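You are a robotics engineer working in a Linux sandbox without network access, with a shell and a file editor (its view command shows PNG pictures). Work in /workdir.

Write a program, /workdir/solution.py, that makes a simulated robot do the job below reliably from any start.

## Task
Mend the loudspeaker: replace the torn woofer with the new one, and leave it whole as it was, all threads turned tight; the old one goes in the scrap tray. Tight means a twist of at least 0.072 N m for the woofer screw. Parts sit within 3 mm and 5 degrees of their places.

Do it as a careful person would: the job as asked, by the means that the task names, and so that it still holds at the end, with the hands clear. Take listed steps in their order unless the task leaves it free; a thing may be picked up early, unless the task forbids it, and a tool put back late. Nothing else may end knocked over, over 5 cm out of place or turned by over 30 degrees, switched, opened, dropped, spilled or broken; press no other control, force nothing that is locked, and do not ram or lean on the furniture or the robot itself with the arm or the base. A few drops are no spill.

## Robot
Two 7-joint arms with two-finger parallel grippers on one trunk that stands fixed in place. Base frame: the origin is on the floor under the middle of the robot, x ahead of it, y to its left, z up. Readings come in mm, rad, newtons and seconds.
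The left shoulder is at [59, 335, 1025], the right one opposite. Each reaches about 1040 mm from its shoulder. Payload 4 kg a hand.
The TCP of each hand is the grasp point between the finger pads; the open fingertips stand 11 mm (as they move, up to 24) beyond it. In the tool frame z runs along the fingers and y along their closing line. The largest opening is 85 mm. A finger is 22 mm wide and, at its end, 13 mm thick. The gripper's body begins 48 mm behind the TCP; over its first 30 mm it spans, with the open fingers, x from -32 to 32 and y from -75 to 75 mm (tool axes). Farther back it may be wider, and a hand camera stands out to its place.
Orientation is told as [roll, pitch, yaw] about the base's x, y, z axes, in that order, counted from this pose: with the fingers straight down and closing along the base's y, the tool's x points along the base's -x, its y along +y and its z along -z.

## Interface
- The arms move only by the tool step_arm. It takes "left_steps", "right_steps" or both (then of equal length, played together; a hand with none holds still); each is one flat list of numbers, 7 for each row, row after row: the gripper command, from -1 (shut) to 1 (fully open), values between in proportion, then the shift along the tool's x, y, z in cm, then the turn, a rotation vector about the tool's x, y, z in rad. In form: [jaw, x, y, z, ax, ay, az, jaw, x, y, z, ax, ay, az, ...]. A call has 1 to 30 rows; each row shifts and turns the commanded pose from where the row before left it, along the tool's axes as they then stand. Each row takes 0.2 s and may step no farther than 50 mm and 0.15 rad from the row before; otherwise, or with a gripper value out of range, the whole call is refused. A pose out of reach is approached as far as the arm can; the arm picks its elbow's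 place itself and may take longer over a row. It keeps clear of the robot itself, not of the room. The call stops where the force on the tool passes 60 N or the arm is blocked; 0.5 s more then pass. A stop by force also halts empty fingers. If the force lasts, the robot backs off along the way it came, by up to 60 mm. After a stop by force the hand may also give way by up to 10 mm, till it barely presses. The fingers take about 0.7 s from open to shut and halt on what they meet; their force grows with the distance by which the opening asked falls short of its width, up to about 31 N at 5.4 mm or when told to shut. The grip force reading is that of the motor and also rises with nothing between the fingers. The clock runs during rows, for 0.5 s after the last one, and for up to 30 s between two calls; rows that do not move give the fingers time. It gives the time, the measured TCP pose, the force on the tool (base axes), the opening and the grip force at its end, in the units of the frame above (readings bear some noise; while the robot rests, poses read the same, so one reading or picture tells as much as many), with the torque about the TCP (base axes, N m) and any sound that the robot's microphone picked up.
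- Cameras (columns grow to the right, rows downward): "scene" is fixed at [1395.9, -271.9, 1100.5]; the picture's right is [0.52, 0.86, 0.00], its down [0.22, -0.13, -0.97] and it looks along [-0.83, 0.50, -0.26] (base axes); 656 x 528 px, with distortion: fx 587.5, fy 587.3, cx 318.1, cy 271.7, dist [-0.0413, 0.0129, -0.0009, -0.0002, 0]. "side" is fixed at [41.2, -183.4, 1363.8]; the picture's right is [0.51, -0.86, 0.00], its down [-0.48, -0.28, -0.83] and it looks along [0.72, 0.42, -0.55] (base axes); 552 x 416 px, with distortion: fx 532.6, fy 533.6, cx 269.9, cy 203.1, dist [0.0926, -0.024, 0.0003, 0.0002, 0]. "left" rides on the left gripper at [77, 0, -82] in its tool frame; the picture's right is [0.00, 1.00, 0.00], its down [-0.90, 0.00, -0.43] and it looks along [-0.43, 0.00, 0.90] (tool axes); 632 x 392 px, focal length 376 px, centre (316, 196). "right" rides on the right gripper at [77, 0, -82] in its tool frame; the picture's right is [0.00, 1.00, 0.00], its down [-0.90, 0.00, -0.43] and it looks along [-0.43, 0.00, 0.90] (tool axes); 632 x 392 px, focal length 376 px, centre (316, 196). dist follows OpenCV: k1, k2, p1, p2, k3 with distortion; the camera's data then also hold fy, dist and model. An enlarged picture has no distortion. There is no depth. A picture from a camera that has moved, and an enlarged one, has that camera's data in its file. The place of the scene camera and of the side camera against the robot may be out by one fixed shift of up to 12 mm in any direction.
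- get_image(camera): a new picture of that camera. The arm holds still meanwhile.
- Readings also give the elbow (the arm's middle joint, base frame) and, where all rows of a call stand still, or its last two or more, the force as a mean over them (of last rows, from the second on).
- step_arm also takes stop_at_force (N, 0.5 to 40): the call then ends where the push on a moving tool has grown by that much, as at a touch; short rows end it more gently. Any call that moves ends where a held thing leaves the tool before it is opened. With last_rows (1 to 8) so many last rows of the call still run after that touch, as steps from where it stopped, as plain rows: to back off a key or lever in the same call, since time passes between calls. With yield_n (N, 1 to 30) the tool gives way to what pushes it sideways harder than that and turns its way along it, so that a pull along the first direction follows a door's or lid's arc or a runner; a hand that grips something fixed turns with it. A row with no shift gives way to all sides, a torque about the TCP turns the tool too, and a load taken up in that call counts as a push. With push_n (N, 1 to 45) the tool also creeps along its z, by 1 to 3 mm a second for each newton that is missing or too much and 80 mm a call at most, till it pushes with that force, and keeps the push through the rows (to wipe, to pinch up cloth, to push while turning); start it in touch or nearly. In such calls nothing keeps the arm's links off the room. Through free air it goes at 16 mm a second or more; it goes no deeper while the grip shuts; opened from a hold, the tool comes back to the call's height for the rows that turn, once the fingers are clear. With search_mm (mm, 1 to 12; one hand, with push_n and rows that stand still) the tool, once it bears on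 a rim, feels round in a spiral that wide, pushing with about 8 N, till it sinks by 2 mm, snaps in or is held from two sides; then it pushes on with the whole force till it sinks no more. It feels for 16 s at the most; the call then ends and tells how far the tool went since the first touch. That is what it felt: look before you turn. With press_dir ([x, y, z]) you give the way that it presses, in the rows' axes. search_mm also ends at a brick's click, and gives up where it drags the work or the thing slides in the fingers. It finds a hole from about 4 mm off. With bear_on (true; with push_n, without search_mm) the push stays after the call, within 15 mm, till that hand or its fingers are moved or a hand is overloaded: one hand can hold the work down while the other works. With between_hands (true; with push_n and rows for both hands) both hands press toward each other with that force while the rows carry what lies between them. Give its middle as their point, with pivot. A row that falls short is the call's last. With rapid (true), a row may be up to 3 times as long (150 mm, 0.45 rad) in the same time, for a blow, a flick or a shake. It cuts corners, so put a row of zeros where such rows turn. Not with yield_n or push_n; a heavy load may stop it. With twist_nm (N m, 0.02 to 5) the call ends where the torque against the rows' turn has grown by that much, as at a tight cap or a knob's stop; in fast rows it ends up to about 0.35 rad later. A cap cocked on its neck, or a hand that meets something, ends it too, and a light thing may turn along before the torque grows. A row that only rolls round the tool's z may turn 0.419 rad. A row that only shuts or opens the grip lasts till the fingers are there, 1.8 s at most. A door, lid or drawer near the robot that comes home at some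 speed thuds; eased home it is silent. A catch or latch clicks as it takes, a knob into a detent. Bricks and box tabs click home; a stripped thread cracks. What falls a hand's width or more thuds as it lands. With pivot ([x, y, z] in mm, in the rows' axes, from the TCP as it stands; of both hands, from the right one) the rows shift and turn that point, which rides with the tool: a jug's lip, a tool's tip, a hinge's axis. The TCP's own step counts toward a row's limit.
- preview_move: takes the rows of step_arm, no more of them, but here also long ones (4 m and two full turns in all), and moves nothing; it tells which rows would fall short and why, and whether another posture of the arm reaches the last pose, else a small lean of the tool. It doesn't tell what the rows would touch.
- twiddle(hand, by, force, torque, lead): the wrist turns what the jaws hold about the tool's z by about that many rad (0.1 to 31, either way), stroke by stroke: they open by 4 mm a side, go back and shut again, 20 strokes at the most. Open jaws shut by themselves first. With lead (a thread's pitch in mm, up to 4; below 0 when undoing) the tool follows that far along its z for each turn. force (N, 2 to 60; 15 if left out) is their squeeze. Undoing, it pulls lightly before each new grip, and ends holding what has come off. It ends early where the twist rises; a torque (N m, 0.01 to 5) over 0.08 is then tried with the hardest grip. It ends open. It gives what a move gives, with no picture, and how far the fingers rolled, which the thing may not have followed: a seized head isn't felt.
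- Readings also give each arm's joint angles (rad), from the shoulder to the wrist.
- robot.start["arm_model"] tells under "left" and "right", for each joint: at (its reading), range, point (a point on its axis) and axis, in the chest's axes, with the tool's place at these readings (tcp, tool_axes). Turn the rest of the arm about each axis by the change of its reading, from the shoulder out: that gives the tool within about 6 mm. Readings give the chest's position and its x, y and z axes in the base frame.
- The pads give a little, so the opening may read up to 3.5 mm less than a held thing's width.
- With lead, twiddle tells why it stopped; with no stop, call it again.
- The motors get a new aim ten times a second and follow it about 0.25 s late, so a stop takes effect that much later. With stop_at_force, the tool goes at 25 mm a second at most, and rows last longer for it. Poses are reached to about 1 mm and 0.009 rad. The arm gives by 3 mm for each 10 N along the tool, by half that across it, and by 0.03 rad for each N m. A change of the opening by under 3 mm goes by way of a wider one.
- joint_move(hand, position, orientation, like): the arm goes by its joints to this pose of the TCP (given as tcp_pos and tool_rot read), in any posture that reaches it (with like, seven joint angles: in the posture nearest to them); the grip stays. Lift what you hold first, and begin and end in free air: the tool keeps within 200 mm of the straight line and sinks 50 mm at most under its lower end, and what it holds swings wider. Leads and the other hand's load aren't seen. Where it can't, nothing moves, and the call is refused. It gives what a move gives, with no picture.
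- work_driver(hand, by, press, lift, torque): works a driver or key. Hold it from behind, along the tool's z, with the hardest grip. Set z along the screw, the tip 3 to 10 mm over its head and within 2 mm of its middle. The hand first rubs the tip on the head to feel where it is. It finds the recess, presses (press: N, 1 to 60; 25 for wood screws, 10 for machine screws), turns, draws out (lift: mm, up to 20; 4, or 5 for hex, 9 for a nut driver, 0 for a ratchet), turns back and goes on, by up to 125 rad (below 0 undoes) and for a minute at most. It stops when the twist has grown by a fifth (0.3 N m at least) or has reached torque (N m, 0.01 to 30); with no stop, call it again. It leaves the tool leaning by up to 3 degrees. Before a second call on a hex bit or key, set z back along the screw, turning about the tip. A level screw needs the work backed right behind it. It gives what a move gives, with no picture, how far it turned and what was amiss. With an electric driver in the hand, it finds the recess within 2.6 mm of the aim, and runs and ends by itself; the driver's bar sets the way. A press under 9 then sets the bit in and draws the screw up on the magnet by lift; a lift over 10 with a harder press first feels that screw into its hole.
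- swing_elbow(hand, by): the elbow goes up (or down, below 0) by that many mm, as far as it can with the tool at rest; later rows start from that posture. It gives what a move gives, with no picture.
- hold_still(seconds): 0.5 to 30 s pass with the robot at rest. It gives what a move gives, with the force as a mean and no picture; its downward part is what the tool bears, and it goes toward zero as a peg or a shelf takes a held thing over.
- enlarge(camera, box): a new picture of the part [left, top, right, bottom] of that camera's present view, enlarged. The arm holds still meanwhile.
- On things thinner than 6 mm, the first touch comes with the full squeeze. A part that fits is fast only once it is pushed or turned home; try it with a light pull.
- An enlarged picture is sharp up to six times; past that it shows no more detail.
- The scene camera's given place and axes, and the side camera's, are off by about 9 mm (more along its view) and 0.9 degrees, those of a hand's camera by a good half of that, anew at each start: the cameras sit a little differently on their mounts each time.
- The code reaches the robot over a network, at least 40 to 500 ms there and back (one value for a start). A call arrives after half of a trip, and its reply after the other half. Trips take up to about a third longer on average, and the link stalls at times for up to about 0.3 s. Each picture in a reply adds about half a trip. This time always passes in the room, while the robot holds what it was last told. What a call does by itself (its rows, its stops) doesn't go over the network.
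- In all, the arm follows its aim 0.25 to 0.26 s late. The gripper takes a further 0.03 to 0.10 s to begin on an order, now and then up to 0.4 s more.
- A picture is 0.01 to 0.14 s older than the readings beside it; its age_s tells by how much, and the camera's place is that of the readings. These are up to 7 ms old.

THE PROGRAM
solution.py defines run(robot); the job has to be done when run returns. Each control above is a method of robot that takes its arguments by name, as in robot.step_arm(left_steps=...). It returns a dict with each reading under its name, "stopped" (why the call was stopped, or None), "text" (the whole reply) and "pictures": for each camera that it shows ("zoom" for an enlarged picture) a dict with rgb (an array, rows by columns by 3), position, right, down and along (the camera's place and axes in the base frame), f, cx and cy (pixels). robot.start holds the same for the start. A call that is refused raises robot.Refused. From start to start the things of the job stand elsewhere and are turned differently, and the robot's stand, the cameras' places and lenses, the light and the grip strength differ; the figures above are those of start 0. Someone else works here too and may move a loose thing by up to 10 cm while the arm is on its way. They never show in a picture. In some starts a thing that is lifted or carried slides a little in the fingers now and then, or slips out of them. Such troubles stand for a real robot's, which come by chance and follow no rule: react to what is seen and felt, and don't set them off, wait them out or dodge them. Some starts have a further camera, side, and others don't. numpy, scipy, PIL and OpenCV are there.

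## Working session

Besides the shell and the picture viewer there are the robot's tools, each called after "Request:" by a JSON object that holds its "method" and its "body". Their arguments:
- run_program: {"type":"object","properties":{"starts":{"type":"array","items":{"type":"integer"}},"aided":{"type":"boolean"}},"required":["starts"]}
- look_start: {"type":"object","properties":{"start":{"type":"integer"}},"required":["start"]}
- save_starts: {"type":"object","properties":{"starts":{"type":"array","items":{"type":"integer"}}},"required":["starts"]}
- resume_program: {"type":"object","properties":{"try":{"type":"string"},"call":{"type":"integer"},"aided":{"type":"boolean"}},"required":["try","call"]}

Start 0 reads:
clock: 0.0
left_tcp_pos: [445.7, 310.8, 1102.1]
left_tool_rot: [0.0, 0.0, 0.0]
left_force: [0.1, -0.2, 0.3]
left_torque: [-0.02, 0.03, 0.01]
left_width: 85.2
left_gripper_force: 0.0
left_joint angles: [-0.178, 0.188, -0.281, 1.477, 0.052, 1.484, 3.04]
left_elbow: [131.3, 349.5, 1436.9]
right_tcp_pos: [439.8, -134.7, 1097.2]
right_tool_rot: [0.0, 0.0, 0.0]
right_force: [0.2, 0.5, 0.7]
right_torque: [-0.01, 0.0, 0.0]
right_width: 85.1
right_gripper_force: 0.0
right_joint angles: [0.089, 0.323, -0.555, 1.356, 0.168, 1.51, 2.512]
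right_elbow: [189.9, -325.1, 1427.0]
chest position: [0.1, 0.0, 1024.8]
chest axes: [[1.0, -0.0002, 0.0], [0.0002, 1.0, 0.0], [0.0, 0.0, 1.0]]
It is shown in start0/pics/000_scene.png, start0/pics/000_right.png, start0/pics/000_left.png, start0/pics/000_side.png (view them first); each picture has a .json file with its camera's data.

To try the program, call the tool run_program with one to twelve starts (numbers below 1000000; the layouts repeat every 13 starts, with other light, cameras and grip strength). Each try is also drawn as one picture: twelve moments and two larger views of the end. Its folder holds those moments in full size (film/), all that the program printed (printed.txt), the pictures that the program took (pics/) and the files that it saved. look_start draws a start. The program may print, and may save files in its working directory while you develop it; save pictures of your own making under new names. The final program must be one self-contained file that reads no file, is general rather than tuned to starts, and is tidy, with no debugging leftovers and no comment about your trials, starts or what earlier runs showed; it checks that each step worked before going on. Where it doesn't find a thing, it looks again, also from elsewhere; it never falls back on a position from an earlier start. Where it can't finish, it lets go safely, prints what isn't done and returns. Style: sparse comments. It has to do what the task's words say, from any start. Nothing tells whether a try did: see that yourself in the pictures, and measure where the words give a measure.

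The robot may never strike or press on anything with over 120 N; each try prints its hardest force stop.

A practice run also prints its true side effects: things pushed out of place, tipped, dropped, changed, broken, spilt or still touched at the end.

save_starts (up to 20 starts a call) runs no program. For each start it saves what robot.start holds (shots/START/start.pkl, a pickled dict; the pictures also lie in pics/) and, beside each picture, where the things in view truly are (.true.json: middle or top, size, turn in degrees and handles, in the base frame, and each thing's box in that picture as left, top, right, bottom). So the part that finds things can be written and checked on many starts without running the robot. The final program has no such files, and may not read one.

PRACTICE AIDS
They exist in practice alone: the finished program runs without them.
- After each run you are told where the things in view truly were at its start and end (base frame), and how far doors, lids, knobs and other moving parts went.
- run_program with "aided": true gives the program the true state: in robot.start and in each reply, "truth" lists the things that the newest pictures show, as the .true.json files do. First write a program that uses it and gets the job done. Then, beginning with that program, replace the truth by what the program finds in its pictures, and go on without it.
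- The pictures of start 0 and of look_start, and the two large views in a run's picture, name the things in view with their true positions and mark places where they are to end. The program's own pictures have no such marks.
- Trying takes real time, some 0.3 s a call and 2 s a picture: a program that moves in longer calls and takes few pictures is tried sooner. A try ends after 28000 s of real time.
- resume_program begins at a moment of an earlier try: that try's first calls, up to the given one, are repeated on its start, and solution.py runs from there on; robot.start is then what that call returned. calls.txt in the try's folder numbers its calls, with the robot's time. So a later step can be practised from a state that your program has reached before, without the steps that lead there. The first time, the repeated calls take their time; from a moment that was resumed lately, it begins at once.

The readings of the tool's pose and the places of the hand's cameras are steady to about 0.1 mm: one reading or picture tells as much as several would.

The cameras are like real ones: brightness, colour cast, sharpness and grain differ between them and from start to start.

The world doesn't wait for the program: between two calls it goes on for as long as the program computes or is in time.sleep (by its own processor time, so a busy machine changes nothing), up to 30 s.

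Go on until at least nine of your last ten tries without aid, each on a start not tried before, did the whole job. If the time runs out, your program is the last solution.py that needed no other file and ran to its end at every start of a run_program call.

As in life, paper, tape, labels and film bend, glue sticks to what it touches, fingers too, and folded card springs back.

```bash
cd /workdir; ls -laR . | head -50; nproc; free -g; python3 -c "import cv2, scipy, numpy, sys; print(cv2.__version__, scipy.__version__, numpy.__version__, sys.version)"; for f in start0/pics/*.json; do echo $f; cat $f; echo; done
```

```text
.:
total 16
drwxr-xr-x  4 agent agent 4096 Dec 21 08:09 .
drwxr-xr-x 22 root  root  4096 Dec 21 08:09 ..
drwxr-xr-x  2 agent agent 4096 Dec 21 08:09 pics
drwxr-xr-x  3 agent agent 4096 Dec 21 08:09 start0

./pics:
total 8
drwxr-xr-x 2 agent agent 4096 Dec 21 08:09 .
drwxr-xr-x 4 agent agent 4096 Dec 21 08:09 ..

./start0:
total 12
drwxr-xr-x 3 agent agent 4096 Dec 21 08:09 .
drwxr-xr-x 4 agent agent 4096 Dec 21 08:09 ..
drwxr-xr-x 2 agent agent 4096 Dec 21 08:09 pics

./start0/pics:
total 1336
drwxr-xr-x 2 agent agent   4096 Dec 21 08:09 .
drwxr-xr-x 3 agent agent   4096 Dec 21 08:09 ..
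-rw-r--r-- 1 agent agent    194 Jan  1  1970 000_left.json
-rw-r--r-- 1 agent agent 296820 Jan  1  1970 000_left.png
-rw-r--r-- 1 agent agent    193 Jan  1  1970 000_right.json
-rw-r--r-- 1 agent agent 272347 Jan  1  1970 000_right.png
-rw-r--r-- 1 agent agent    277 Jan  1  1970 000_scene.json
-rw-r--r-- 1 agent agent 419674 Jan  1  1970 000_scene.png
-rw-r--r-- 1 agent agent    273 Jan  1  1970 000_side.json
-rw-r--r-- 1 agent agent 347046 Jan  1  1970 000_side.png
2
               total        used        free      shared  buff/cache   available
Mem:               3           0           3           0           0           3
Swap:              0           0           0
4.12.0 1.16.1 2.3.5 3.13.15 (main, Aug  5 2026, 12:25:43) [GCC 15.3.0]
start0/pics/000_left.json
{"position": [368.8, 311.2, 1183.8], "right": [0.0003, 1.0, -0.0007], "down": [0.9026, 0.0001, 0.4306], "along": [0.4306, -0.0008, -0.9026], "f": 376.0, "cx": 316.0, "cy": 196.0, "age_s": 0.115}
start0/pics/000_right.json
{"position": [363.0, -134.8, 1178.4], "right": [-0.0, 1.0, -0.0012], "down": [0.9026, 0.0005, 0.4304], "along": [0.4304, -0.0011, -0.9026], "f": 376.0, "cx": 316.0, "cy": 196.0, "age_s": 0.126}
start0/pics/000_scene.json
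{"position": [1395.9, -271.9, 1100.5], "right": [0.5152, 0.8571, 0.0], "down": [0.2231, -0.1341, -0.9655], "along": [-0.8275, 0.4974, -0.2603], "f": 587.5, "cx": 318.1, "cy": 271.7, "fy": 587.3, "dist": [-0.0413, 0.0129, -0.0009, -0.0002, 0], "model": "radial", "age_s": 0.131}
start0/pics/000_side.json
{"position": [41.2, -183.4, 1363.8], "right": [0.5054, -0.8629, 0.0], "down": [-0.4768, -0.2793, -0.8334], "along": [0.7192, 0.4212, -0.5526], "f": 532.6, "cx": 269.9, "cy": 203.1, "fy": 533.6, "dist": [0.0926, -0.024, 0.0003, 0.0002, 0], "model": "radial", "age_s": 0.106}
```

View /workdir/start0/pics/000_scene.png

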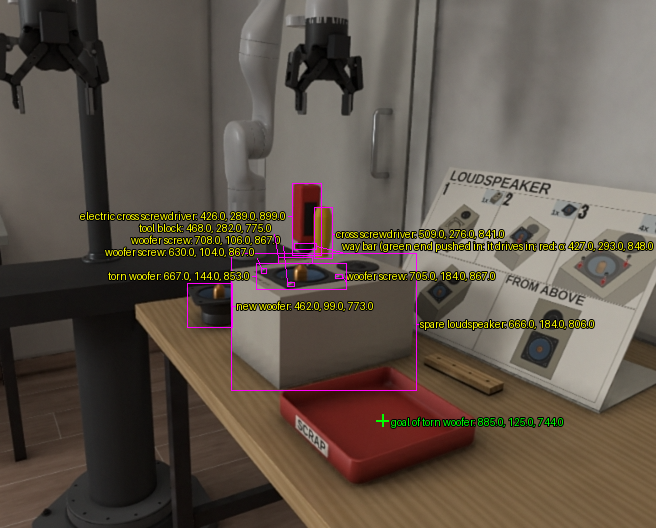

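View /workdir/start0/pics/000_right.png

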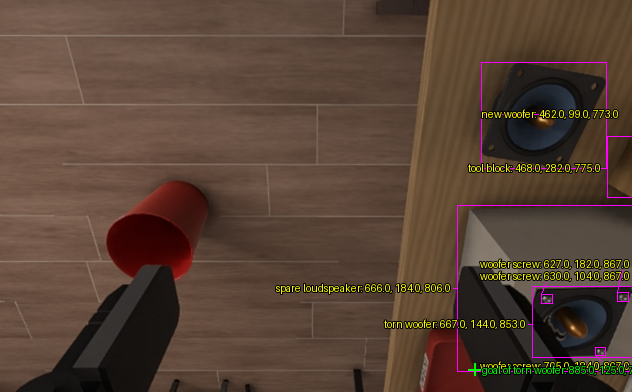

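View /workdir/start0/pics/000_left.png

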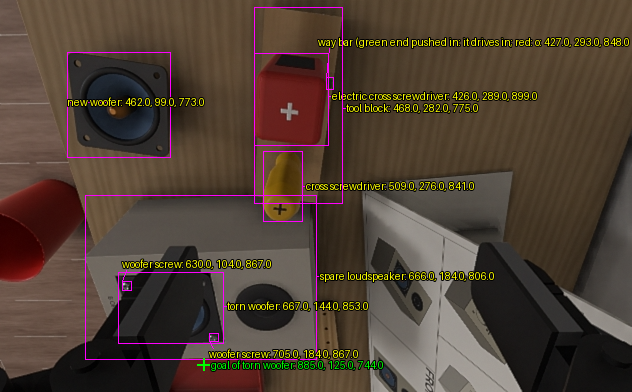

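View /workdir/start0/pics/000_side.png

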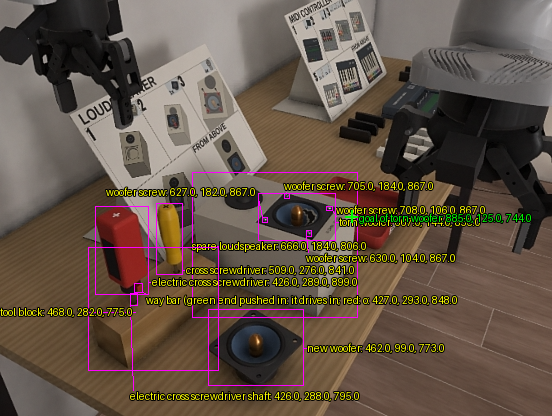

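Request:
{"method": "save_starts", "body": {"starts": [0,1,2,3,4,5,6,7,8,9,10,11,12]}}

```text
shots/0: start.pkl, pics/000_scene.true.json, pics/000_right.true.json, pics/000_left.true.json, pics/000_side.true.json
shots/1: start.pkl, pics/000_scene.true.json, pics/000_right.true.json, pics/000_left.true.json, pics/000_side.true.json
shots/2: start.pkl, pics/000_scene.true.json, pics/000_right.true.json, pics/000_left.true.json, pics/000_side.true.json
shots/3: start.pkl, pics/000_scene.true.json, pics/000_right.true.json, pics/000_left.true.json, pics/000_side.true.json
shots/4: start.pkl, pics/000_scene.true.json, pics/000_right.true.json, pics/000_left.true.json, pics/000_side.true.json
shots/5: start.pkl, pics/000_scene.true.json, pics/000_right.true.json, pics/000_left.true.json, pics/000_side.true.json
shots/6: start.pkl, pics/000_scene.true.json, pics/000_right.true.json, pics/000_left.true.json, pics/000_side.true.json
shots/7: start.pkl, pics/000_scene.true.json, pics/000_right.true.json, pics/000_left.true.json, pics/000_side.true.json
shots/8: start.pkl, pics/000_scene.true.json, pics/000_right.true.json, pics/000_left.true.json, pics/000_side.true.json
shots/9: start.pkl, pics/000_scene.true.json, pics/000_right.true.json, pics/000_left.true.json, pics/000_side.true.json
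shots/10: start.pkl, pics/000_scene.true.json, pics/000_right.true.json, pics/000_left.true.json, pics/000_side.true.json
shots/11: start.pkl, pics/000_scene.true.json, pics/000_right.true.json, pics/000_left.true.json, pics/000_side.true.json
shots/12: start.pkl, pics/000_scene.true.json, pics/000_right.true.json, pics/000_left.true.json, pics/000_side.true.json
```

```bash
cd /workdir; ls shots/0 shots/0/pics; cat shots/0/pics/000_scene.true.json; echo; cat shots/0/pics/000_side.true.json; python3 -c "
import pickle
s=pickle.load(open('shots/0/start.pkl','rb'))
for k,v in s.items():
    if k=='pictures':
        for c,p in v.items(): print(c,{a:(b if a!='rgb' else b.shape) for a,b in p.items()})
    else: print(k,repr(v))
"
```

```text
shots/0:
pics
start.pkl

shots/0/pics:
000_left.json
000_left.png
000_left.true.json
000_right.json
000_right.png
000_right.true.json
000_scene.json
000_scene.png
000_scene.true.json
000_side.json
000_side.png
000_side.true.json
{"time_s": 0.0, "things": [{"name": "spare loudspeaker", "centre": [666.0, 184.0, 806.0], "size": [150.0, 230.0, 133.0], "yaw": 2.0, "tilt": 0, "foot_top_z": [740.0, 873.0], "box": [231, 253, 416, 390]}, {"name": "new woofer", "centre": [462.0, 99.0, 773.0], "size": [98.0, 98.0, 67.0], "yaw": -99.0, "tilt": 0, "foot_top_z": [740.0, 807.0], "box": [187, 283, 232, 327]}, {"name": "woofer screw", "centre": [630.0, 104.0, 867.0], "size": [9.0, 9.0, 16.0], "yaw": 2.0, "tilt": 0, "foot_top_z": [859.0, 875.0], "box": [261, 268, 266, 273]}, {"name": "woofer screw", "centre": [627.0, 182.0, 867.0], "size": [9.0, 9.0, 16.0], "yaw": 2.0, "tilt": 0, "foot_top_z": [859.0, 875.0]}, {"name": "woofer screw", "centre": [708.0, 106.0, 867.0], "size": [9.0, 9.0, 16.0], "yaw": 2.0, "tilt": 0, "foot_top_z": [859.0, 875.0], "box": [287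, 282, 294, 286]}, {"name": "woofer screw", "centre": [705.0, 184.0, 867.0], "size": [9.0, 9.0, 16.0], "yaw": 2.0, "tilt": 0, "foot_top_z": [859.0, 875.0], "box": [335, 274, 342, 278]}, {"name": "torn woofer", "centre": [667.0, 144.0, 853.0], "size": [98.0, 98.0, 67.0], "yaw": 2.0, "tilt": 0, "foot_top_z": [820.0, 887.0], "box": [256, 263, 346, 289]}, {"name": "scrap tray", "top": [885.0, 125.0, 744.0], "size": [164.0, 164.0], "yaw": 0.0}, {"name": "electric cross screwdriver", "centre": [426.0, 289.0, 899.0], "size": [42.0, 42.0, 134.0], "yaw": -8.0, "tilt": 0, "foot_top_z": [832.0, 966.0], "box": [292, 183, 321, 255]}, {"name": "cross screwdriver", "centre": [509.0, 276.0, 841.0], "size": [32.0, 28.0, 190.0], "yaw": -8.0, "tilt": 1, "foot_top_z": [746.0, 936.0], "box": [314, 207, 332, 258]}, {"name": "way bar (green end pushed in: it drives in; red: o", "centre": [427.0, 293.0, 848.0], "moves": "slides", "axis": [-0.13, -0.99, 0.01], "now": -5.0, "shut_open": [-5.0, 5.0], "box": [294, 243, 316, 249]}, {"name": "electric cross screwdriver shaft", "centre": [426.0, 288.0, 795.0], "moves": "turns", "axis": [0.0, 0.01, 1.0], "pivot": [426.0, 287.0, 746.0], "now": -0.0, "shut_open": [0.0, 360.0]}, {"name": "tool block", "centre": [468.0, 282.0, 775.0], "size": [190.0, 70.0, 70.0], "yaw": -8.0, "tilt": 0, "foot_top_z": [740.0, 810.0], "box": [278, 257, 312, 263]}]}
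{"time_s": 0.0, "things": [{"name": "spare loudspeaker", "centre": [666.0, 184.0, 806.0], "size": [150.0, 230.0, 133.0], "yaw": 2.0, "tilt": 0, "foot_top_z": [740.0, 873.0], "box": [192, 172, 357, 317]}, {"name": "new woofer", "centre": [462.0, 99.0, 773.0], "size": [98.0, 98.0, 67.0], "yaw": -99.0, "tilt": 0, "foot_top_z": [740.0, 807.0], "box": [208, 309, 303, 385]}, {"name": "woofer screw", "centre": [630.0, 104.0, 867.0], "size": [9.0, 9.0, 16.0], "yaw": 2.0, "tilt": 0, "foot_top_z": [859.0, 875.0], "box": [306, 230, 311, 236]}, {"name": "woofer screw", "centre": [627.0, 182.0, 867.0], "size": [9.0, 9.0, 16.0], "yaw": 2.0, "tilt": 0, "foot_top_z": [859.0, 875.0], "box": [262, 217, 267, 222]}, {"name": "woofer screw", "centre": [708.0, 106.0, 867.0], "size": [9.0, 9.0, 16.0], "yaw": 2.0, "tilt": 0, "foot_top_z": [859.0, 875.0], "box": [326, 206, 332, 210]}, {"name": "woofer screw", "centre": [705.0, 184.0, 867.0], "size": [9.0, 9.0, 16.0], "yaw": 2.0, "tilt": 0, "foot_top_z": [859.0, 875.0], "box": [284, 193, 289, 198]}, {"name": "torn woofer", "centre": [667.0, 144.0, 853.0], "size": [98.0, 98.0, 67.0], "yaw": 2.0, "tilt": 0, "foot_top_z": [820.0, 887.0], "box": [258, 193, 335, 240]}, {"name": "scrap tray", "top": [885.0, 125.0, 744.0], "size": [164.0, 164.0], "yaw": 0.0}, {"name": "electric cross screwdriver", "centre": [426.0, 289.0, 899.0], "size": [42.0, 42.0, 134.0], "yaw": -8.0, "tilt": 0, "foot_top_z": [832.0, 966.0], "box": [95, 206, 148, 294]}, {"name": "cross screwdriver", "centre": [509.0, 276.0, 841.0], "size": [32.0, 28.0, 190.0], "yaw": -8.0, "tilt": 1, "foot_top_z": [746.0, 936.0], "box": [156, 203, 182, 274]}, {"name": "way bar (green end pushed in: it drives in; red: o", "centre": [427.0, 293.0, 848.0], "moves": "slides", "axis": [-0.13, -0.99, 0.01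], "now": -5.0, "shut_open": [-5.0, 5.0], "box": [134, 283, 142, 292]}, {"name": "electric cross screwdriver shaft", "centre": [426.0, 288.0, 795.0], "moves": "turns", "axis": [0.0, 0.01, 1.0], "pivot": [426.0, 287.0, 746.0], "now": -0.0, "shut_open": [0.0, 360.0], "box": [130, 293, 137, 305]}, {"name": "tool block", "centre": [468.0, 282.0, 775.0], "size": [190.0, 70.0, 70.0], "yaw": -8.0, "tilt": 0, "foot_top_z": [740.0, 810.0], "box": [88, 247, 218, 370]}]}stopped None
text 'clock: 0.0\nleft_tcp_pos: [445.7, 310.8, 1102.1]\nleft_tool_rot: [0.0, 0.0, 0.0]\nleft_force: [0.1, -0.2, 0.3]\nleft_torque: [-0.02, 0.03, 0.01]\nleft_width: 85.2\nleft_gripper_force: 0.0\nleft_joint angles: [-0.178, 0.188, -0.281, 1.477, 0.052, 1.484, 3.04]\nleft_elbow: [131.3, 349.5, 1436.9]\nright_tcp_pos: [439.8, -134.7, 1097.2]\nright_tool_rot: [0.0, 0.0, 0.0]\nright_force: [0.2, 0.5, 0.7]\nright_torque: [-0.01, 0.0, 0.0]\nright_width: 85.1\nright_gripper_force: 0.0\nright_joint angles: [0.089, 0.323, -0.555, 1.356, 0.168, 1.51, 2.512]\nright_elbow: [189.9, -325.1, 1427.0]\nchest position: [0.1, 0.0, 1024.8]\nchest axes: [[1.0, -0.0002, 0.0], [0.0002, 1.0, 0.0], [0.0, 0.0, 1.0]]'
clock 0.0
left_tcp_pos [445.7, 310.8, 1102.1]
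left_tool_rot [0.0, 0.0, 0.0]
left_force [0.1, -0.2, 0.3]
left_torque [-0.02, 0.03, 0.01]
left_width 85.2
left_gripper_force 0.0
left_joint angles [-0.178, 0.188, -0.281, 1.477, 0.052, 1.484, 3.04]
left_elbow [131.3, 349.5, 1436.9]
right_tcp_pos [439.8, -134.7, 1097.2]
right_tool_rot [0.0, 0.0, 0.0]
right_force [0.2, 0.5, 0.7]
right_torque [-0.01, 0.0, 0.0]
right_width 85.1
right_gripper_force 0.0
right_joint angles [0.089, 0.323, -0.555, 1.356, 0.168, 1.51, 2.512]
right_elbow [189.9, -325.1, 1427.0]
chest position [0.1, 0.0, 1024.8]
chest axes [[1.0, -0.0002, 0.0], [0.0002, 1.0, 0.0], [0.0, 0.0, 1.0]]
scene {'position': array([1395.9, -271.9, 1100.5]), 'right': array([0.5152, 0.8571, 0.    ]), 'down': array([ 0.2231, -0.1341, -0.9655]), 'along': array([-0.8275,  0.4974, -0.2603]), 'f': 587.5, 'cx': 318.1, 'cy': 271.7, 'fy': 587.3, 'dist': array([-0.0413,  0.0129, -0.0009, -0.0002,  0.    ]), 'model': 'radial', 'age_s': 0.131, 'rgb': (528, 656, 3)}
right {'position': array([ 363. , -134.8, 1178.4]), 'right': array([-0.    ,  1.    , -0.0012]), 'down': array([9.026e-01, 5.000e-04, 4.304e-01]), 'along': array([ 0.4304, -0.0011, -0.9026]), 'f': 376.0, 'cx': 316.0, 'cy': 196.0, 'age_s': 0.126, 'rgb': (392, 632, 3)}
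left {'position': array([ 368.8,  311.2, 1183.8]), 'right': array([ 3.e-04,  1.e+00, -7.e-04]), 'down': array([9.026e-01, 1.000e-04, 4.306e-01]), 'along': array([ 4.306e-01, -8.000e-04, -9.026e-01]), 'f': 376.0, 'cx': 316.0, 'cy': 196.0, 'age_s': 0.115, 'rgb': (392, 632, 3)}
side {'position': array([  41.2, -183.4, 1363.8]), 'right': array([ 0.5054, -0.8629,  0.    ]), 'down': array([-0.4768, -0.2793, -0.8334]), 'along': array([ 0.7192,  0.4212, -0.5526]), 'f': 532.6, 'cx': 269.9, 'cy': 203.1, 'fy': 533.6, 'dist': array([ 0.0926, -0.024 ,  0.0003,  0.0002,  0.    ]), 'model': 'radial', 'age_s': 0.106, 'rgb': (416, 552, 3)}
arm_model {'left': {'at': [-0.17837, 0.18797, -0.28065, 1.47637, 0.05271, 1.48423, 3.03984], 'range': [[-3.05433, 3.05433], [-2.19911, 2.19911], [-3.05433, 3.05433], [0.03491, 2.53073], [-3.05433, 3.05433], [-2.04204, 2.04204], [-3.05433, 3.05433]], 'point': [[60.0, 330.0, -128.4], [59.0, 335.3, 0.0], [96.6, 348.5, 206.7], [134.7, 349.2, 413.7], [340.6, 321.7, 396.1], [445.6, 310.8, 386.9], [445.6, 310.7, 219.5]], 'axis': [[0.0, 0.0, -1.0], [-0.1775, 0.9841, 0.0], [0.1839, 0.0332, 0.9824], [0.0973, 0.9939, -0.0518], [0.9911, -0.1015, -0.0861], [0.102, 0.9948, 0.0008], [0.0004, 0.0007, -1.0]], 'slides': [False, False, False, False, False, False, False], 'tcp': [445.7, 310.8, 77.4], 'tool_axes': [[-1.0, 0.0004, -0.0004], [0.0004, 1.0, 0.0007], [0.0004, 0.0007, -1.0]]}, 'right': {'at': [0.08849, 0.32201, -0.55484, 1.35699, 0.1679, 1.50901, 2.51118], 'range': [[-3.05433, 3.05433], [-2.19911, 2.19911], [-3.05433, 3.05433], [0.03491, 2.53073], [-3.05433, 3.05433], [-2.04204, 2.04204], [-3.05433, 3.05433]], 'point': [[60.0, -330.0, -128.4], [60.5, -335.4, 0.0], [127.4, -335.8, 199.6], [190.0, -324.8, 400.2], [354.5, -197.1, 388.4], [439.8, -134.6, 381.9], [439.7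, -134.5, 214.4]], 'axis': [[0.0, 0.0, 1.0], [-0.0883, 0.9961, 0.0], [-0.3153, -0.028, -0.9486], [-0.5728, 0.8026, 0.1667], [-0.8063, -0.5883, 0.0616], [-0.5894, 0.8079, -0.0001], [-0.0001, 0.0, 1.0]], 'slides': [False, False, False, False, False, False, False], 'tcp': [439.7, -134.5, 72.4], 'tool_axes': [[-1.0, 0.0001, -0.0001], [0.0001, 1.0, 0.0], [0.0001, 0.0, -1.0]]}}
```

```bash
cd /workdir; mkdir -p dev view; cat > dev/sum.py <<'E'
import pickle, json, glob, sys, numpy as np
for s in sys.argv[1:]:
    st=pickle.load(open(f'shots/{s}/start.pkl','rb'))
    print('== start',s, 'L',st['left_tcp_pos'],st['left_tool_rot'],'R',st['right_tcp_pos'],'chest',st['chest position'], list(st['pictures']), 'scene',st['pictures']['scene']['position'],st['pictures']['scene']['rgb'].shape, st['pictures']['left']['rgb'].shape, st['pictures']['left']['f'])
    seen={}
    for f in sorted(glob.glob(f'shots/{s}/pics/*.true.json')):
        for t in json.load(open(f))['things']:
            k=(t['name'],tuple(t.get('centre',t.get('top'))))
            seen[k]=t
    for k,t in seen.items():
        print('  ',t['name'][:30].ljust(30),k[1],t.get('size',''),'yaw',t.get('yaw',''),t.get('foot_top_z',''),t.get('axis',''),t.get('now',''))
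E
python3 dev/sum.py 0 1 2 3 4 5 6 7 8 9 10 11 12
python3 -c "
from PIL import Image
for cam in ['scene','left','right','side']:
  ims=[Image.open(f'shots/{s}/pics/000_{cam}.png') for s in range(13)]
  w,h=ims[0].size
  for k in range(2):
    M=Image.new('RGB',(3*w,(2+k)*h))
    for i,im in enumerate(ims[6*k:6*k+6+k]): M.paste(im,((i%3)*w,(i//3)*h))
    M.save(f'view/m_{cam}{k}.png')
"
```

```text
== start 0 L [445.7, 310.8, 1102.1] [0.0, 0.0, 0.0] R [439.8, -134.7, 1097.2] chest [0.1, 0.0, 1024.8] ['scene', 'right', 'left', 'side'] scene [1395.9 -271.9 1100.5] (528, 656, 3) (392, 632, 3) 376.0
   spare loudspeaker              (666.0, 184.0, 806.0) [150.0, 230.0, 133.0] yaw 2.0 [740.0, 873.0]  
   new woofer                     (462.0, 99.0, 773.0) [98.0, 98.0, 67.0] yaw -99.0 [740.0, 807.0]  
   woofer screw                   (630.0, 104.0, 867.0) [9.0, 9.0, 16.0] yaw 2.0 [859.0, 875.0]  
   woofer screw                   (627.0, 182.0, 867.0) [9.0, 9.0, 16.0] yaw 2.0 [859.0, 875.0]  
   woofer screw                   (708.0, 106.0, 867.0) [9.0, 9.0, 16.0] yaw 2.0 [859.0, 875.0]  
   woofer screw                   (705.0, 184.0, 867.0) [9.0, 9.0, 16.0] yaw 2.0 [859.0, 875.0]  
   torn woofer                    (667.0, 144.0, 853.0) [98.0, 98.0, 67.0] yaw 2.0 [820.0, 887.0]  
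   scrap tray                     (885.0, 125.0, 744.0) [164.0, 164.0] yaw 0.0   
   electric cross screwdriver     (426.0, 289.0, 899.0) [42.0, 42.0, 134.0] yaw -8.0 [832.0, 966.0]  
   cross screwdriver              (509.0, 276.0, 841.0) [32.0, 28.0, 190.0] yaw -8.0 [746.0, 936.0]  
   way bar (green end pushed in:  (427.0, 293.0, 848.0)  yaw   [-0.13, -0.99, 0.01] -5.0
   electric cross screwdriver sha (426.0, 288.0, 795.0)  yaw   [0.0, 0.01, 1.0] -0.0
   tool block                     (468.0, 282.0, 775.0) [190.0, 70.0, 70.0] yaw -8.0 [740.0, 810.0]  
== start 1 L [505.2, 200.4, 1041.0] [0.0, 0.0, 0.0] R [424.1, -177.9, 1139.2] chest [-0.1, -0.0, 1024.8] ['scene', 'right', 'left', 'side'] scene [ 671.7 -263.7 1724.6] (528, 656, 3) (392, 632, 3) 376.0
   spare loudspeaker              (634.0, 93.0, 806.0) [150.0, 230.0, 133.0] yaw 2.0 [740.0, 873.0]  
   new woofer                     (437.0, -4.0, 773.0) [98.0, 98.0, 67.0] yaw 90.0 [740.0, 807.0]  
   woofer screw                   (597.0, 13.0, 867.0) [9.0, 9.0, 16.0] yaw 2.0 [859.0, 875.0]  
   woofer screw                   (595.0, 91.0, 867.0) [9.0, 9.0, 16.0] yaw 2.0 [859.0, 875.0]  
   woofer screw                   (675.0, 15.0, 867.0) [9.0, 9.0, 16.0] yaw 2.0 [859.0, 875.0]  
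   woofer screw                   (673.0, 93.0, 867.0) [9.0, 9.0, 16.0] yaw 2.0 [859.0, 875.0]  
   torn woofer                    (635.0, 53.0, 853.0) [98.0, 98.0, 67.0] yaw 2.0 [820.0, 887.0]  
   scrap tray                     (835.0, 25.0, 744.0) [164.0, 164.0] yaw 0.0   
   cross screwdriver              (445.0, 238.0, 841.0) [32.0, 28.0, 190.0] yaw 5.0 [746.0, 936.0]  
   electric cross screwdriver     (362.0, 232.0, 899.0) [42.0, 42.0, 134.0] yaw 5.0 [832.0, 966.0]  
   way bar (green end pushed in:  (361.0, 237.0, 848.0)  yaw   [0.09, -1.0, 0.01] -5.0
   electric cross screwdriver sha (362.0, 231.0, 795.0)  yaw   [0.0, 0.01, 1.0] -0.0
   tool block                     (404.0, 235.0, 775.0) [190.0, 70.0, 70.0] yaw 5.0 [740.0, 810.0]  
   leaflet                        (816.0, 370.0, 873.0) [420.0, 193.0, 265.0] yaw -6.0 [740.0, 1005.0]  
== start 2 L [431.9, 157.2, 1116.5] [0.0, 0.0, 0.0] R [491.4, -232.1, 1049.8] chest [0.1, 0.2, 1024.7] ['scene', 'right', 'left', 'side'] scene [1016.7 -418.7 1609.6] (528, 656, 3) (392, 632, 3) 376.0
   spare loudspeaker              (627.0, 62.0, 806.0) [150.0, 230.0, 133.0] yaw 3.0 [740.0, 873.0]  
   new woofer                     (450.0, 13.0, 773.0) [98.0, 98.0, 67.0] yaw 150.0 [740.0, 807.0]  
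   woofer screw                   (593.0, -19.0, 867.0) [9.0, 9.0, 16.0] yaw 3.0 [859.0, 875.0]  
   woofer screw                   (589.0, 58.0, 867.0) [9.0, 9.0, 16.0] yaw 3.0 [859.0, 875.0]  
   woofer screw                   (671.0, -15.0, 867.0) [9.0, 9.0, 16.0] yaw 3.0 [859.0, 875.0]  
   woofer screw                   (666.0, 63.0, 867.0) [9.0, 9.0, 16.0] yaw 3.0 [859.0, 875.0]  
   torn woofer                    (630.0, 22.0, 853.0) [98.0, 98.0, 67.0] yaw 3.0 [820.0, 887.0]  
   scrap tray                     (835.0, 25.0, 744.0) [164.0, 164.0] yaw 0.0   
   electric cross screwdriver     (353.0, 166.0, 899.0) [42.0, 42.0, 134.0] yaw 34.0 [832.0, 966.0]  
   cross screwdriver              (423.0, 211.0, 841.0) [32.0, 28.0, 190.0] yaw 34.0 [746.0, 936.0]  
   way bar (green end pushed in:  (350.0, 169.0, 848.0)  yaw   [0.56, -0.83, 0.01] -5.0
   electric cross screwdriver sha (353.0, 165.0, 795.0)  yaw   [0.0, 0.01, 1.0] -0.0
   tool block                     (388.0, 188.0, 775.0) [190.0, 70.0, 70.0] yaw 34.0 [740.0, 810.0]  
== start 3 L [389.9, 244.0, 1121.9] [0.0, 0.0, 0.0] R [432.1, -156.8, 1115.1] chest [0.2, 0.0, 1024.8] ['scene', 'right', 'left', 'side'] scene [1609.9 -243.  1660. ] (528, 656, 3) (392, 632, 3) 376.0
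   spare loudspeaker              (682.0, 142.0, 806.0) [150.0, 230.0, 133.0] yaw 0.0 [740.0, 873.0]  
   new woofer                     (503.0, 65.0, 773.0) [98.0, 98.0, 67.0] yaw -152.0 [740.0, 807.0]  
   woofer screw                   (643.0, 63.0, 867.0) [9.0, 9.0, 16.0] yaw 0.0 [859.0, 875.0]  
   woofer screw                   (643.0, 141.0, 867.0) [9.0, 9.0, 16.0] yaw 0.0 [859.0, 875.0]  
   woofer screw                   (721.0, 63.0, 867.0) [9.0, 9.0, 16.0] yaw 0.0 [859.0, 875.0]  
   woofer screw                   (721.0, 141.0, 867.0) [9.0, 9.0, 16.0] yaw 0.0 [859.0, 875.0]  
   torn woofer                    (682.0, 102.0, 853.0) [98.0, 98.0, 67.0] yaw 0.0 [820.0, 887.0]  
   scrap tray                     (885.0, 75.0, 744.0) [164.0, 164.0] yaw 0.0   
   electric cross screwdriver     (439.0, 231.0, 899.0) [42.0, 42.0, 134.0] yaw 22.0 [832.0, 966.0]  
   way bar (green end pushed in:  (438.0, 236.0, 848.0)  yaw   [0.37, -0.93, 0.01] -5.0
   cross screwdriver              (517.0, 261.0, 841.0) [32.0, 28.0, 190.0] yaw 22.0 [746.0, 936.0]  
   tool block                     (479.0, 246.0, 775.0) [190.0, 70.0, 70.0] yaw 22.0 [740.0, 810.0]  
== start 4 L [429.6, 163.4, 1110.2] [0.0, 0.0, 0.0] R [430.8, -161.1, 1104.7] chest [0.0, 0.1, 1024.6] ['scene', 'right', 'left', 'side'] scene [ 175.6 -714.6 1151.1] (528, 656, 3) (392, 632, 3) 376.0
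   spare loudspeaker              (633.0, 41.0, 806.0) [150.0, 230.0, 133.0] yaw -10.0 [740.0, 873.0]  
   new woofer                     (409.0, -37.0, 773.0) [98.0, 98.0, 67.0] yaw -136.0 [740.0, 807.0]  
   woofer screw                   (581.0, -30.0, 867.0) [9.0, 9.0, 16.0] yaw -10.0 [859.0, 875.0]  
   woofer screw                   (594.0, 47.0, 867.0) [9.0, 9.0, 16.0] yaw -10.0 [859.0, 875.0]  
   woofer screw                   (658.0, -43.0, 867.0) [9.0, 9.0, 16.0] yaw -10.0 [859.0, 875.0]  
   woofer screw                   (671.0, 34.0, 867.0) [9.0, 9.0, 16.0] yaw -10.0 [859.0, 875.0]  
   torn woofer                    (626.0, 2.0, 853.0) [98.0, 98.0, 67.0] yaw -10.0 [820.0, 887.0]  
   scrap tray                     (835.0, -25.0, 744.0) [164.0, 164.0] yaw 0.0   
   electric cross screwdriver     (380.0, 166.0, 899.0) [42.0, 42.0, 134.0] yaw -2.0 [832.0, 966.0]  
   cross screwdriver              (463.0, 161.0, 841.0) [32.0, 28.0, 190.0] yaw -2.0 [746.0, 936.0]  
   way bar (green end pushed in:  (380.0, 170.0, 848.0)  yaw   [-0.04, -1.0, 0.01] -5.0
   electric cross screwdriver sha (380.0, 165.0, 795.0)  yaw   [0.0, 0.01, 1.0] -0.0
   tool block                     (422.0, 163.0, 775.0) [190.0, 70.0, 70.0] yaw -2.0 [740.0, 810.0]  
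== start 5 L [437.8, 140.9, 1113.3] [0.0, 0.0, 0.0] R [447.8, -308.2, 1100.4] chest [0.1, 0.1, 1024.7] ['scene', 'right', 'left', 'side'] scene [ 539.4 -339.7 1720. ] (528, 656, 3) (392, 632, 3) 376.0
   spare loudspeaker              (567.0, -24.0, 806.0) [150.0, 230.0, 133.0] yaw -2.0 [740.0, 873.0]  
   new woofer                     (325.0, -67.0, 773.0) [98.0, 98.0, 67.0] yaw -56.0 [740.0, 807.0]  
   woofer screw                   (526.0, -102.0, 867.0) [9.0, 9.0, 16.0] yaw -2.0 [859.0, 875.0]  
   woofer screw                   (528.0, -24.0, 867.0) [9.0, 9.0, 16.0] yaw -2.0 [859.0, 875.0]  
   woofer screw                   (604.0, -105.0, 867.0) [9.0, 9.0, 16.0] yaw -2.0 [859.0, 875.0]  
   woofer screw                   (606.0, -27.0, 867.0) [9.0, 9.0, 16.0] yaw -2.0 [859.0, 875.0]  
   torn woofer                    (566.0, -64.0, 853.0) [98.0, 98.0, 67.0] yaw -2.0 [820.0, 887.0]  
   scrap tray                     (785.0, -75.0, 744.0) [164.0, 164.0] yaw 0.0   
   electric cross screwdriver     (302.0, 128.0, 899.0) [42.0, 42.0, 134.0] yaw -22.0 [832.0, 966.0]  
   cross screwdriver              (379.0, 96.0, 841.0) [32.0, 28.0, 190.0] yaw -22.0 [746.0, 936.0]  
   way bar (green end pushed in:  (304.0, 133.0, 848.0)  yaw   [-0.38, -0.93, 0.01] -5.0
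   electric cross screwdriver sha (302.0, 128.0, 795.0)  yaw   [0.01, 0.01, 1.0] -0.0
   tool block                     (341.0, 112.0, 775.0) [190.0, 70.0, 70.0] yaw -22.0 [740.0, 810.0]  
   leaflet                        (692.0, 236.0, 873.0) [420.0, 193.0, 265.0] yaw -7.0 [740.0, 1005.0]  
== start 6 L [488.0, 238.8, 1044.7] [0.0, 0.0, 0.0] R [444.5, -117.1, 1053.2] chest [0.0, -0.1, 1024.8] ['scene', 'right', 'left', 'side'] scene [1107.7 -582.8 1100.3] (528, 656, 3) (392, 632, 3) 376.0
   spare loudspeaker              (639.0, 80.0, 806.0) [150.0, 230.0, 133.0] yaw 0.0 [740.0, 873.0]  
   new woofer                     (441.0, 21.0, 773.0) [98.0, 98.0, 67.0] yaw -177.0 [740.0, 807.0]  
   woofer screw                   (600.0, 1.0, 867.0) [9.0, 9.0, 16.0] yaw 0.0 [859.0, 875.0]  
   woofer screw                   (600.0, 79.0, 867.0) [9.0, 9.0, 16.0] yaw 0.0 [859.0, 875.0]  
   woofer screw                   (678.0, 1.0, 867.0) [9.0, 9.0, 16.0] yaw 0.0 [859.0, 875.0]  
   woofer screw                   (678.0, 79.0, 867.0) [9.0, 9.0, 16.0] yaw 0.0 [859.0, 875.0]  
   torn woofer                    (639.0, 40.0, 853.0) [98.0, 98.0, 67.0] yaw 0.0 [820.0, 887.0]  
   scrap tray                     (835.0, 25.0, 744.0) [164.0, 164.0] yaw 0.0   
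   electric cross screwdriver     (379.0, 214.0, 899.0) [42.0, 42.0, 134.0] yaw -16.0 [832.0, 966.0]  
   cross screwdriver              (459.0, 191.0, 841.0) [32.0, 28.0, 190.0] yaw -16.0 [746.0, 936.0]  
   way bar (green end pushed in:  (380.0, 219.0, 848.0)  yaw   [-0.27, -0.96, 0.01] -5.0
   electric cross screwdriver sha (378.0, 214.0, 795.0)  yaw   [0.0, 0.01, 1.0] -0.0
   tool block                     (419.0, 202.0, 775.0) [190.0, 70.0, 70.0] yaw -16.0 [740.0, 810.0]  
   leaflet                        (731.0, 419.0, 873.0) [420.0, 193.0, 265.0] yaw -9.0 [740.0, 1005.0]  
== start 7 L [484.0, 247.0, 1050.1] [0.0, 0.0, 0.0] R [448.8, -101.0, 1079.0] chest [-0.0, -0.0, 1024.9] ['scene', 'right', 'left', 'side'] scene [1057.6 -467.5 1412.3] (528, 656, 3) (392, 632, 3) 376.0
   spare loudspeaker              (628.0, 111.0, 806.0) [150.0, 230.0, 133.0] yaw -5.0 [740.0, 873.0]  
   new woofer                     (397.0, 51.0, 773.0) [98.0, 98.0, 67.0] yaw -85.0 [740.0, 807.0]  
   woofer screw                   (583.0, 35.0, 867.0) [9.0, 9.0, 16.0] yaw -5.0 [859.0, 875.0]  
   woofer screw                   (589.0, 113.0, 867.0) [9.0, 9.0, 16.0] yaw -5.0 [859.0, 875.0]  
   woofer screw                   (660.0, 29.0, 867.0) [9.0, 9.0, 16.0] yaw -5.0 [859.0, 875.0]  
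   woofer screw                   (667.0, 107.0, 867.0) [9.0, 9.0, 16.0] yaw -5.0 [859.0, 875.0]  
   torn woofer                    (625.0, 71.0, 853.0) [98.0, 98.0, 67.0] yaw -5.0 [820.0, 887.0]  
   scrap tray                     (835.0, 75.0, 744.0) [164.0, 164.0] yaw 0.0   
   electric cross screwdriver     (362.0, 248.0, 899.0) [42.0, 42.0, 134.0] yaw -14.0 [832.0, 966.0]  
   cross screwdriver              (443.0, 227.0, 841.0) [32.0, 28.0, 190.0] yaw -14.0 [746.0, 936.0]  
   way bar (green end pushed in:  (363.0, 252.0, 848.0)  yaw   [-0.24, -0.97, 0.01] -5.0
   electric cross screwdriver sha (362.0, 247.0, 795.0)  yaw   [0.0, 0.01, 1.0] -0.0
   tool block                     (403.0, 237.0, 775.0) [190.0, 70.0, 70.0] yaw -14.0 [740.0, 810.0]  
   leaflet                        (762.0, 408.0, 873.0) [420.0, 193.0, 265.0] yaw -7.0 [740.0, 1005.0]  
== start 8 L [496.9, 219.6, 1053.5] [0.0, 0.0, 0.0] R [364.0, -94.3, 1145.0] chest [-0.0, -0.1, 1024.8] ['scene', 'right', 'left', 'side'] scene [1074.  -586.8 1260.4] (528, 656, 3) (392, 632, 3) 376.0
   spare loudspeaker              (634.0, 77.0, 806.0) [150.0, 230.0, 133.0] yaw -10.0 [740.0, 873.0]  
   new woofer                     (408.0, 4.0, 773.0) [98.0, 98.0, 67.0] yaw 174.0 [740.0, 807.0]  
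   woofer screw                   (583.0, 5.0, 867.0) [9.0, 9.0, 16.0] yaw -10.0 [859.0, 875.0]  
   woofer screw                   (596.0, 82.0, 867.0) [9.0, 9.0, 16.0] yaw -10.0 [859.0, 875.0]  
   woofer screw                   (660.0, -8.0, 867.0) [9.0, 9.0, 16.0] yaw -10.0 [859.0, 875.0]  
   woofer screw                   (673.0, 69.0, 867.0) [9.0, 9.0, 16.0] yaw -10.0 [859.0, 875.0]  
   torn woofer                    (628.0, 37.0, 853.0) [98.0, 98.0, 67.0] yaw -10.0 [820.0, 887.0]  
   scrap tray                     (835.0, 25.0, 744.0) [164.0, 164.0] yaw 0.0   
   electric cross screwdriver     (376.0, 206.0, 899.0) [42.0, 42.0, 134.0] yaw 26.0 [832.0, 966.0]  
   cross screwdriver              (451.0, 242.0, 841.0) [32.0, 28.0, 190.0] yaw 26.0 [746.0, 936.0]  
   way bar (green end pushed in:  (374.0, 210.0, 848.0)  yaw   [0.44, -0.9, 0.01] -5.0
   electric cross screwdriver sha (376.0, 205.0, 795.0)  yaw   [0.0, 0.01, 1.0] -0.0
   tool block                     (414.0, 224.0, 775.0) [190.0, 70.0, 70.0] yaw 26.0 [740.0, 810.0]  
   leaflet                        (759.0, 353.0, 873.0) [420.0, 193.0, 265.0] yaw -8.0 [740.0, 1005.0]  
   screw stand                    (816.0, 147.0, 746.0) [120.0, 30.0, 13.0] yaw 4.0 [740.0, 753.0]  
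== start 9 L [441.8, 316.7, 1109.7] [0.0, -0.002, 0.0] R [451.2, -88.1, 1097.5] chest [0.1, -0.1, 1024.9] ['scene', 'right', 'left', 'side'] scene [ -41.6 -273.2 1111.3] (528, 656, 3) (392, 632, 3) 376.0
   spare loudspeaker              (640.0, 227.0, 806.0) [150.0, 230.0, 133.0] yaw -5.0 [740.0, 873.0]  
   new woofer                     (401.0, 87.0, 773.0) [98.0, 98.0, 67.0] yaw 69.0 [740.0, 807.0]  
   woofer screw                   (594.0, 151.0, 867.0) [9.0, 9.0, 16.0] yaw -5.0 [859.0, 875.0]  
   woofer screw                   (601.0, 229.0, 867.0) [9.0, 9.0, 16.0] yaw -5.0 [859.0, 875.0]  
   woofer screw                   (672.0, 144.0, 867.0) [9.0, 9.0, 16.0] yaw -5.0 [859.0, 875.0]  
   woofer screw                   (679.0, 222.0, 867.0) [9.0, 9.0, 16.0] yaw -5.0 [859.0, 875.0]  
   torn woofer                    (637.0, 187.0, 853.0) [98.0, 98.0, 67.0] yaw -5.0 [820.0, 887.0]  
   scrap tray                     (835.0, 125.0, 744.0) [164.0, 164.0] yaw 0.0   
   electric cross screwdriver     (346.0, 206.0, 899.0) [42.0, 42.0, 134.0] yaw -1.0 [832.0, 966.0]  
   cross screwdriver              (429.0, 204.0, 841.0) [32.0, 28.0, 190.0] yaw -1.0 [746.0, 936.0]  
   way bar (green end pushed in:  (345.0, 211.0, 848.0)  yaw   [-0.02, -1.0, 0.01] -5.0
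   electric cross screwdriver sha (345.0, 205.0, 795.0)  yaw   [0.0, 0.01, 1.0] -0.0
   tool block                     (388.0, 204.0, 775.0) [190.0, 70.0, 70.0] yaw -1.0 [740.0, 810.0]  
   leaflet                        (672.0, 508.0, 873.0) [420.0, 193.0, 265.0] yaw 11.0 [740.0, 1005.0]  
== start 10 L [435.5, 147.6, 1083.0] [0.0, 0.0, 0.0] R [487.9, -239.4, 1069.2] chest [0.1, 0.0, 1024.7] ['scene', 'right', 'left', 'side'] scene [1548.1 -656.6 2082.4] (528, 656, 3) (392, 632, 3) 376.0
   spare loudspeaker              (634.0, 25.0, 806.0) [150.0, 230.0, 133.0] yaw 10.0 [740.0, 873.0]  
   new woofer                     (376.0, -28.0, 773.0) [98.0, 98.0, 67.0] yaw -70.0 [740.0, 807.0]  
   woofer screw                   (610.0, -60.0, 867.0) [9.0, 9.0, 16.0] yaw 10.0 [859.0, 875.0]  
   woofer screw                   (596.0, 17.0, 867.0) [9.0, 9.0, 16.0] yaw 10.0 [859.0, 875.0]  
   woofer screw                   (673.0, 31.0, 867.0) [9.0, 9.0, 16.0] yaw 10.0 [859.0, 875.0]  
   torn woofer                    (641.0, -15.0, 853.0) [98.0, 98.0, 67.0] yaw 10.0 [820.0, 887.0]  
   scrap tray                     (835.0, -25.0, 744.0) [164.0, 164.0] yaw 0.0   
   electric cross screwdriver     (379.0, 178.0, 899.0) [42.0, 42.0, 134.0] yaw -16.0 [832.0, 966.0]  
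   cross screwdriver              (459.0, 154.0, 841.0) [32.0, 28.0, 190.0] yaw -16.0 [746.0, 936.0]  
   tool block                     (419.0, 166.0, 775.0) [190.0, 70.0, 70.0] yaw -16.0 [740.0, 810.0]  
== start 11 L [486.0, 242.8, 1052.9] [0.0, 0.0, 0.0] R [440.7, -131.6, 1072.1] chest [-0.1, 0.0, 1024.7] ['scene', 'right', 'left', 'side'] scene [1118.2 -576.1 1089.3] (528, 656, 3) (392, 632, 3) 376.0
   spare loudspeaker              (646.0, 46.0, 806.0) [150.0, 230.0, 133.0] yaw 6.0 [740.0, 873.0]  
   new woofer                     (379.0, -31.0, 773.0) [98.0, 98.0, 67.0] yaw 40.0 [740.0, 807.0]  
   woofer screw                   (615.0, -36.0, 867.0) [9.0, 9.0, 16.0] yaw 6.0 [859.0, 875.0]  
   woofer screw                   (607.0, 41.0, 867.0) [9.0, 9.0, 16.0] yaw 6.0 [859.0, 875.0]  
   woofer screw                   (693.0, -28.0, 867.0) [9.0, 9.0, 16.0] yaw 6.0 [859.0, 875.0]  
   woofer screw                   (685.0, 49.0, 867.0) [9.0, 9.0, 16.0] yaw 6.0 [859.0, 875.0]  
   torn woofer                    (650.0, 6.0, 853.0) [98.0, 98.0, 67.0] yaw 6.0 [820.0, 887.0]  
   scrap tray                     (835.0, 25.0, 744.0) [164.0, 164.0] yaw 0.0   
   cross screwdriver              (426.0, 144.0, 841.0) [32.0, 28.0, 190.0] yaw 25.0 [746.0, 936.0]  
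   electric cross screwdriver     (350.0, 110.0, 899.0) [42.0, 42.0, 134.0] yaw 25.0 [832.0, 966.0]  
   way bar (green end pushed in:  (348.0, 114.0, 848.0)  yaw   [0.43, -0.9, 0.01] -5.0
   tool block                     (389.0, 127.0, 775.0) [190.0, 70.0, 70.0] yaw 25.0 [740.0, 810.0]  
   electric cross screwdriver sha (351.0, 109.0, 795.0)  yaw   [0.0, 0.01, 1.0] -0.0
   leaflet                        (728.0, 390.0, 873.0) [420.0, 193.0, 265.0] yaw -17.0 [740.0, 1005.0]  
== start 12 L [389.7, 244.0, 1106.5] [0.0, 0.0, 0.0] R [374.8, -31.1, 1132.2] chest [-0.1, 0.1, 1024.7] ['scene', 'right', 'left', 'side'] scene [ 562.9 -135.7 1728.3] (528, 656, 3) (392, 632, 3) 376.0
   spare loudspeaker              (646.0, 226.0, 806.0) [150.0, 230.0, 133.0] yaw -5.0 [740.0, 873.0]  
   new woofer                     (409.0, 104.0, 773.0) [98.0, 98.0, 67.0] yaw -173.0 [740.0, 807.0]  
   woofer screw                   (600.0, 151.0, 867.0) [9.0, 9.0, 16.0] yaw -5.0 [859.0, 875.0]  
   woofer screw                   (607.0, 228.0, 867.0) [9.0, 9.0, 16.0] yaw -5.0 [859.0, 875.0]  
   woofer screw                   (677.0, 144.0, 867.0) [9.0, 9.0, 16.0] yaw -5.0 [859.0, 875.0]  
   woofer screw                   (684.0, 221.0, 867.0) [9.0, 9.0, 16.0] yaw -5.0 [859.0, 875.0]  
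   torn woofer                    (642.0, 186.0, 853.0) [98.0, 98.0, 67.0] yaw -5.0 [820.0, 887.0]  
   scrap tray                     (835.0, 125.0, 744.0) [164.0, 164.0] yaw 0.0   
   electric cross screwdriver     (353.0, 263.0, 899.0) [42.0, 42.0, 134.0] yaw 15.0 [832.0, 966.0]  
   cross screwdriver              (434.0, 284.0, 841.0) [32.0, 28.0, 190.0] yaw 15.0 [746.0, 936.0]  
   way bar (green end pushed in:  (352.0, 268.0, 848.0)  yaw   [0.27, -0.96, 0.01] -5.0
   electric cross screwdriver sha (353.0, 263.0, 795.0)  yaw   [0.0, 0.01, 1.0] -0.0
   tool block                     (394.0, 273.0, 775.0) [190.0, 70.0, 70.0] yaw 15.0 [740.0, 810.0]  
```

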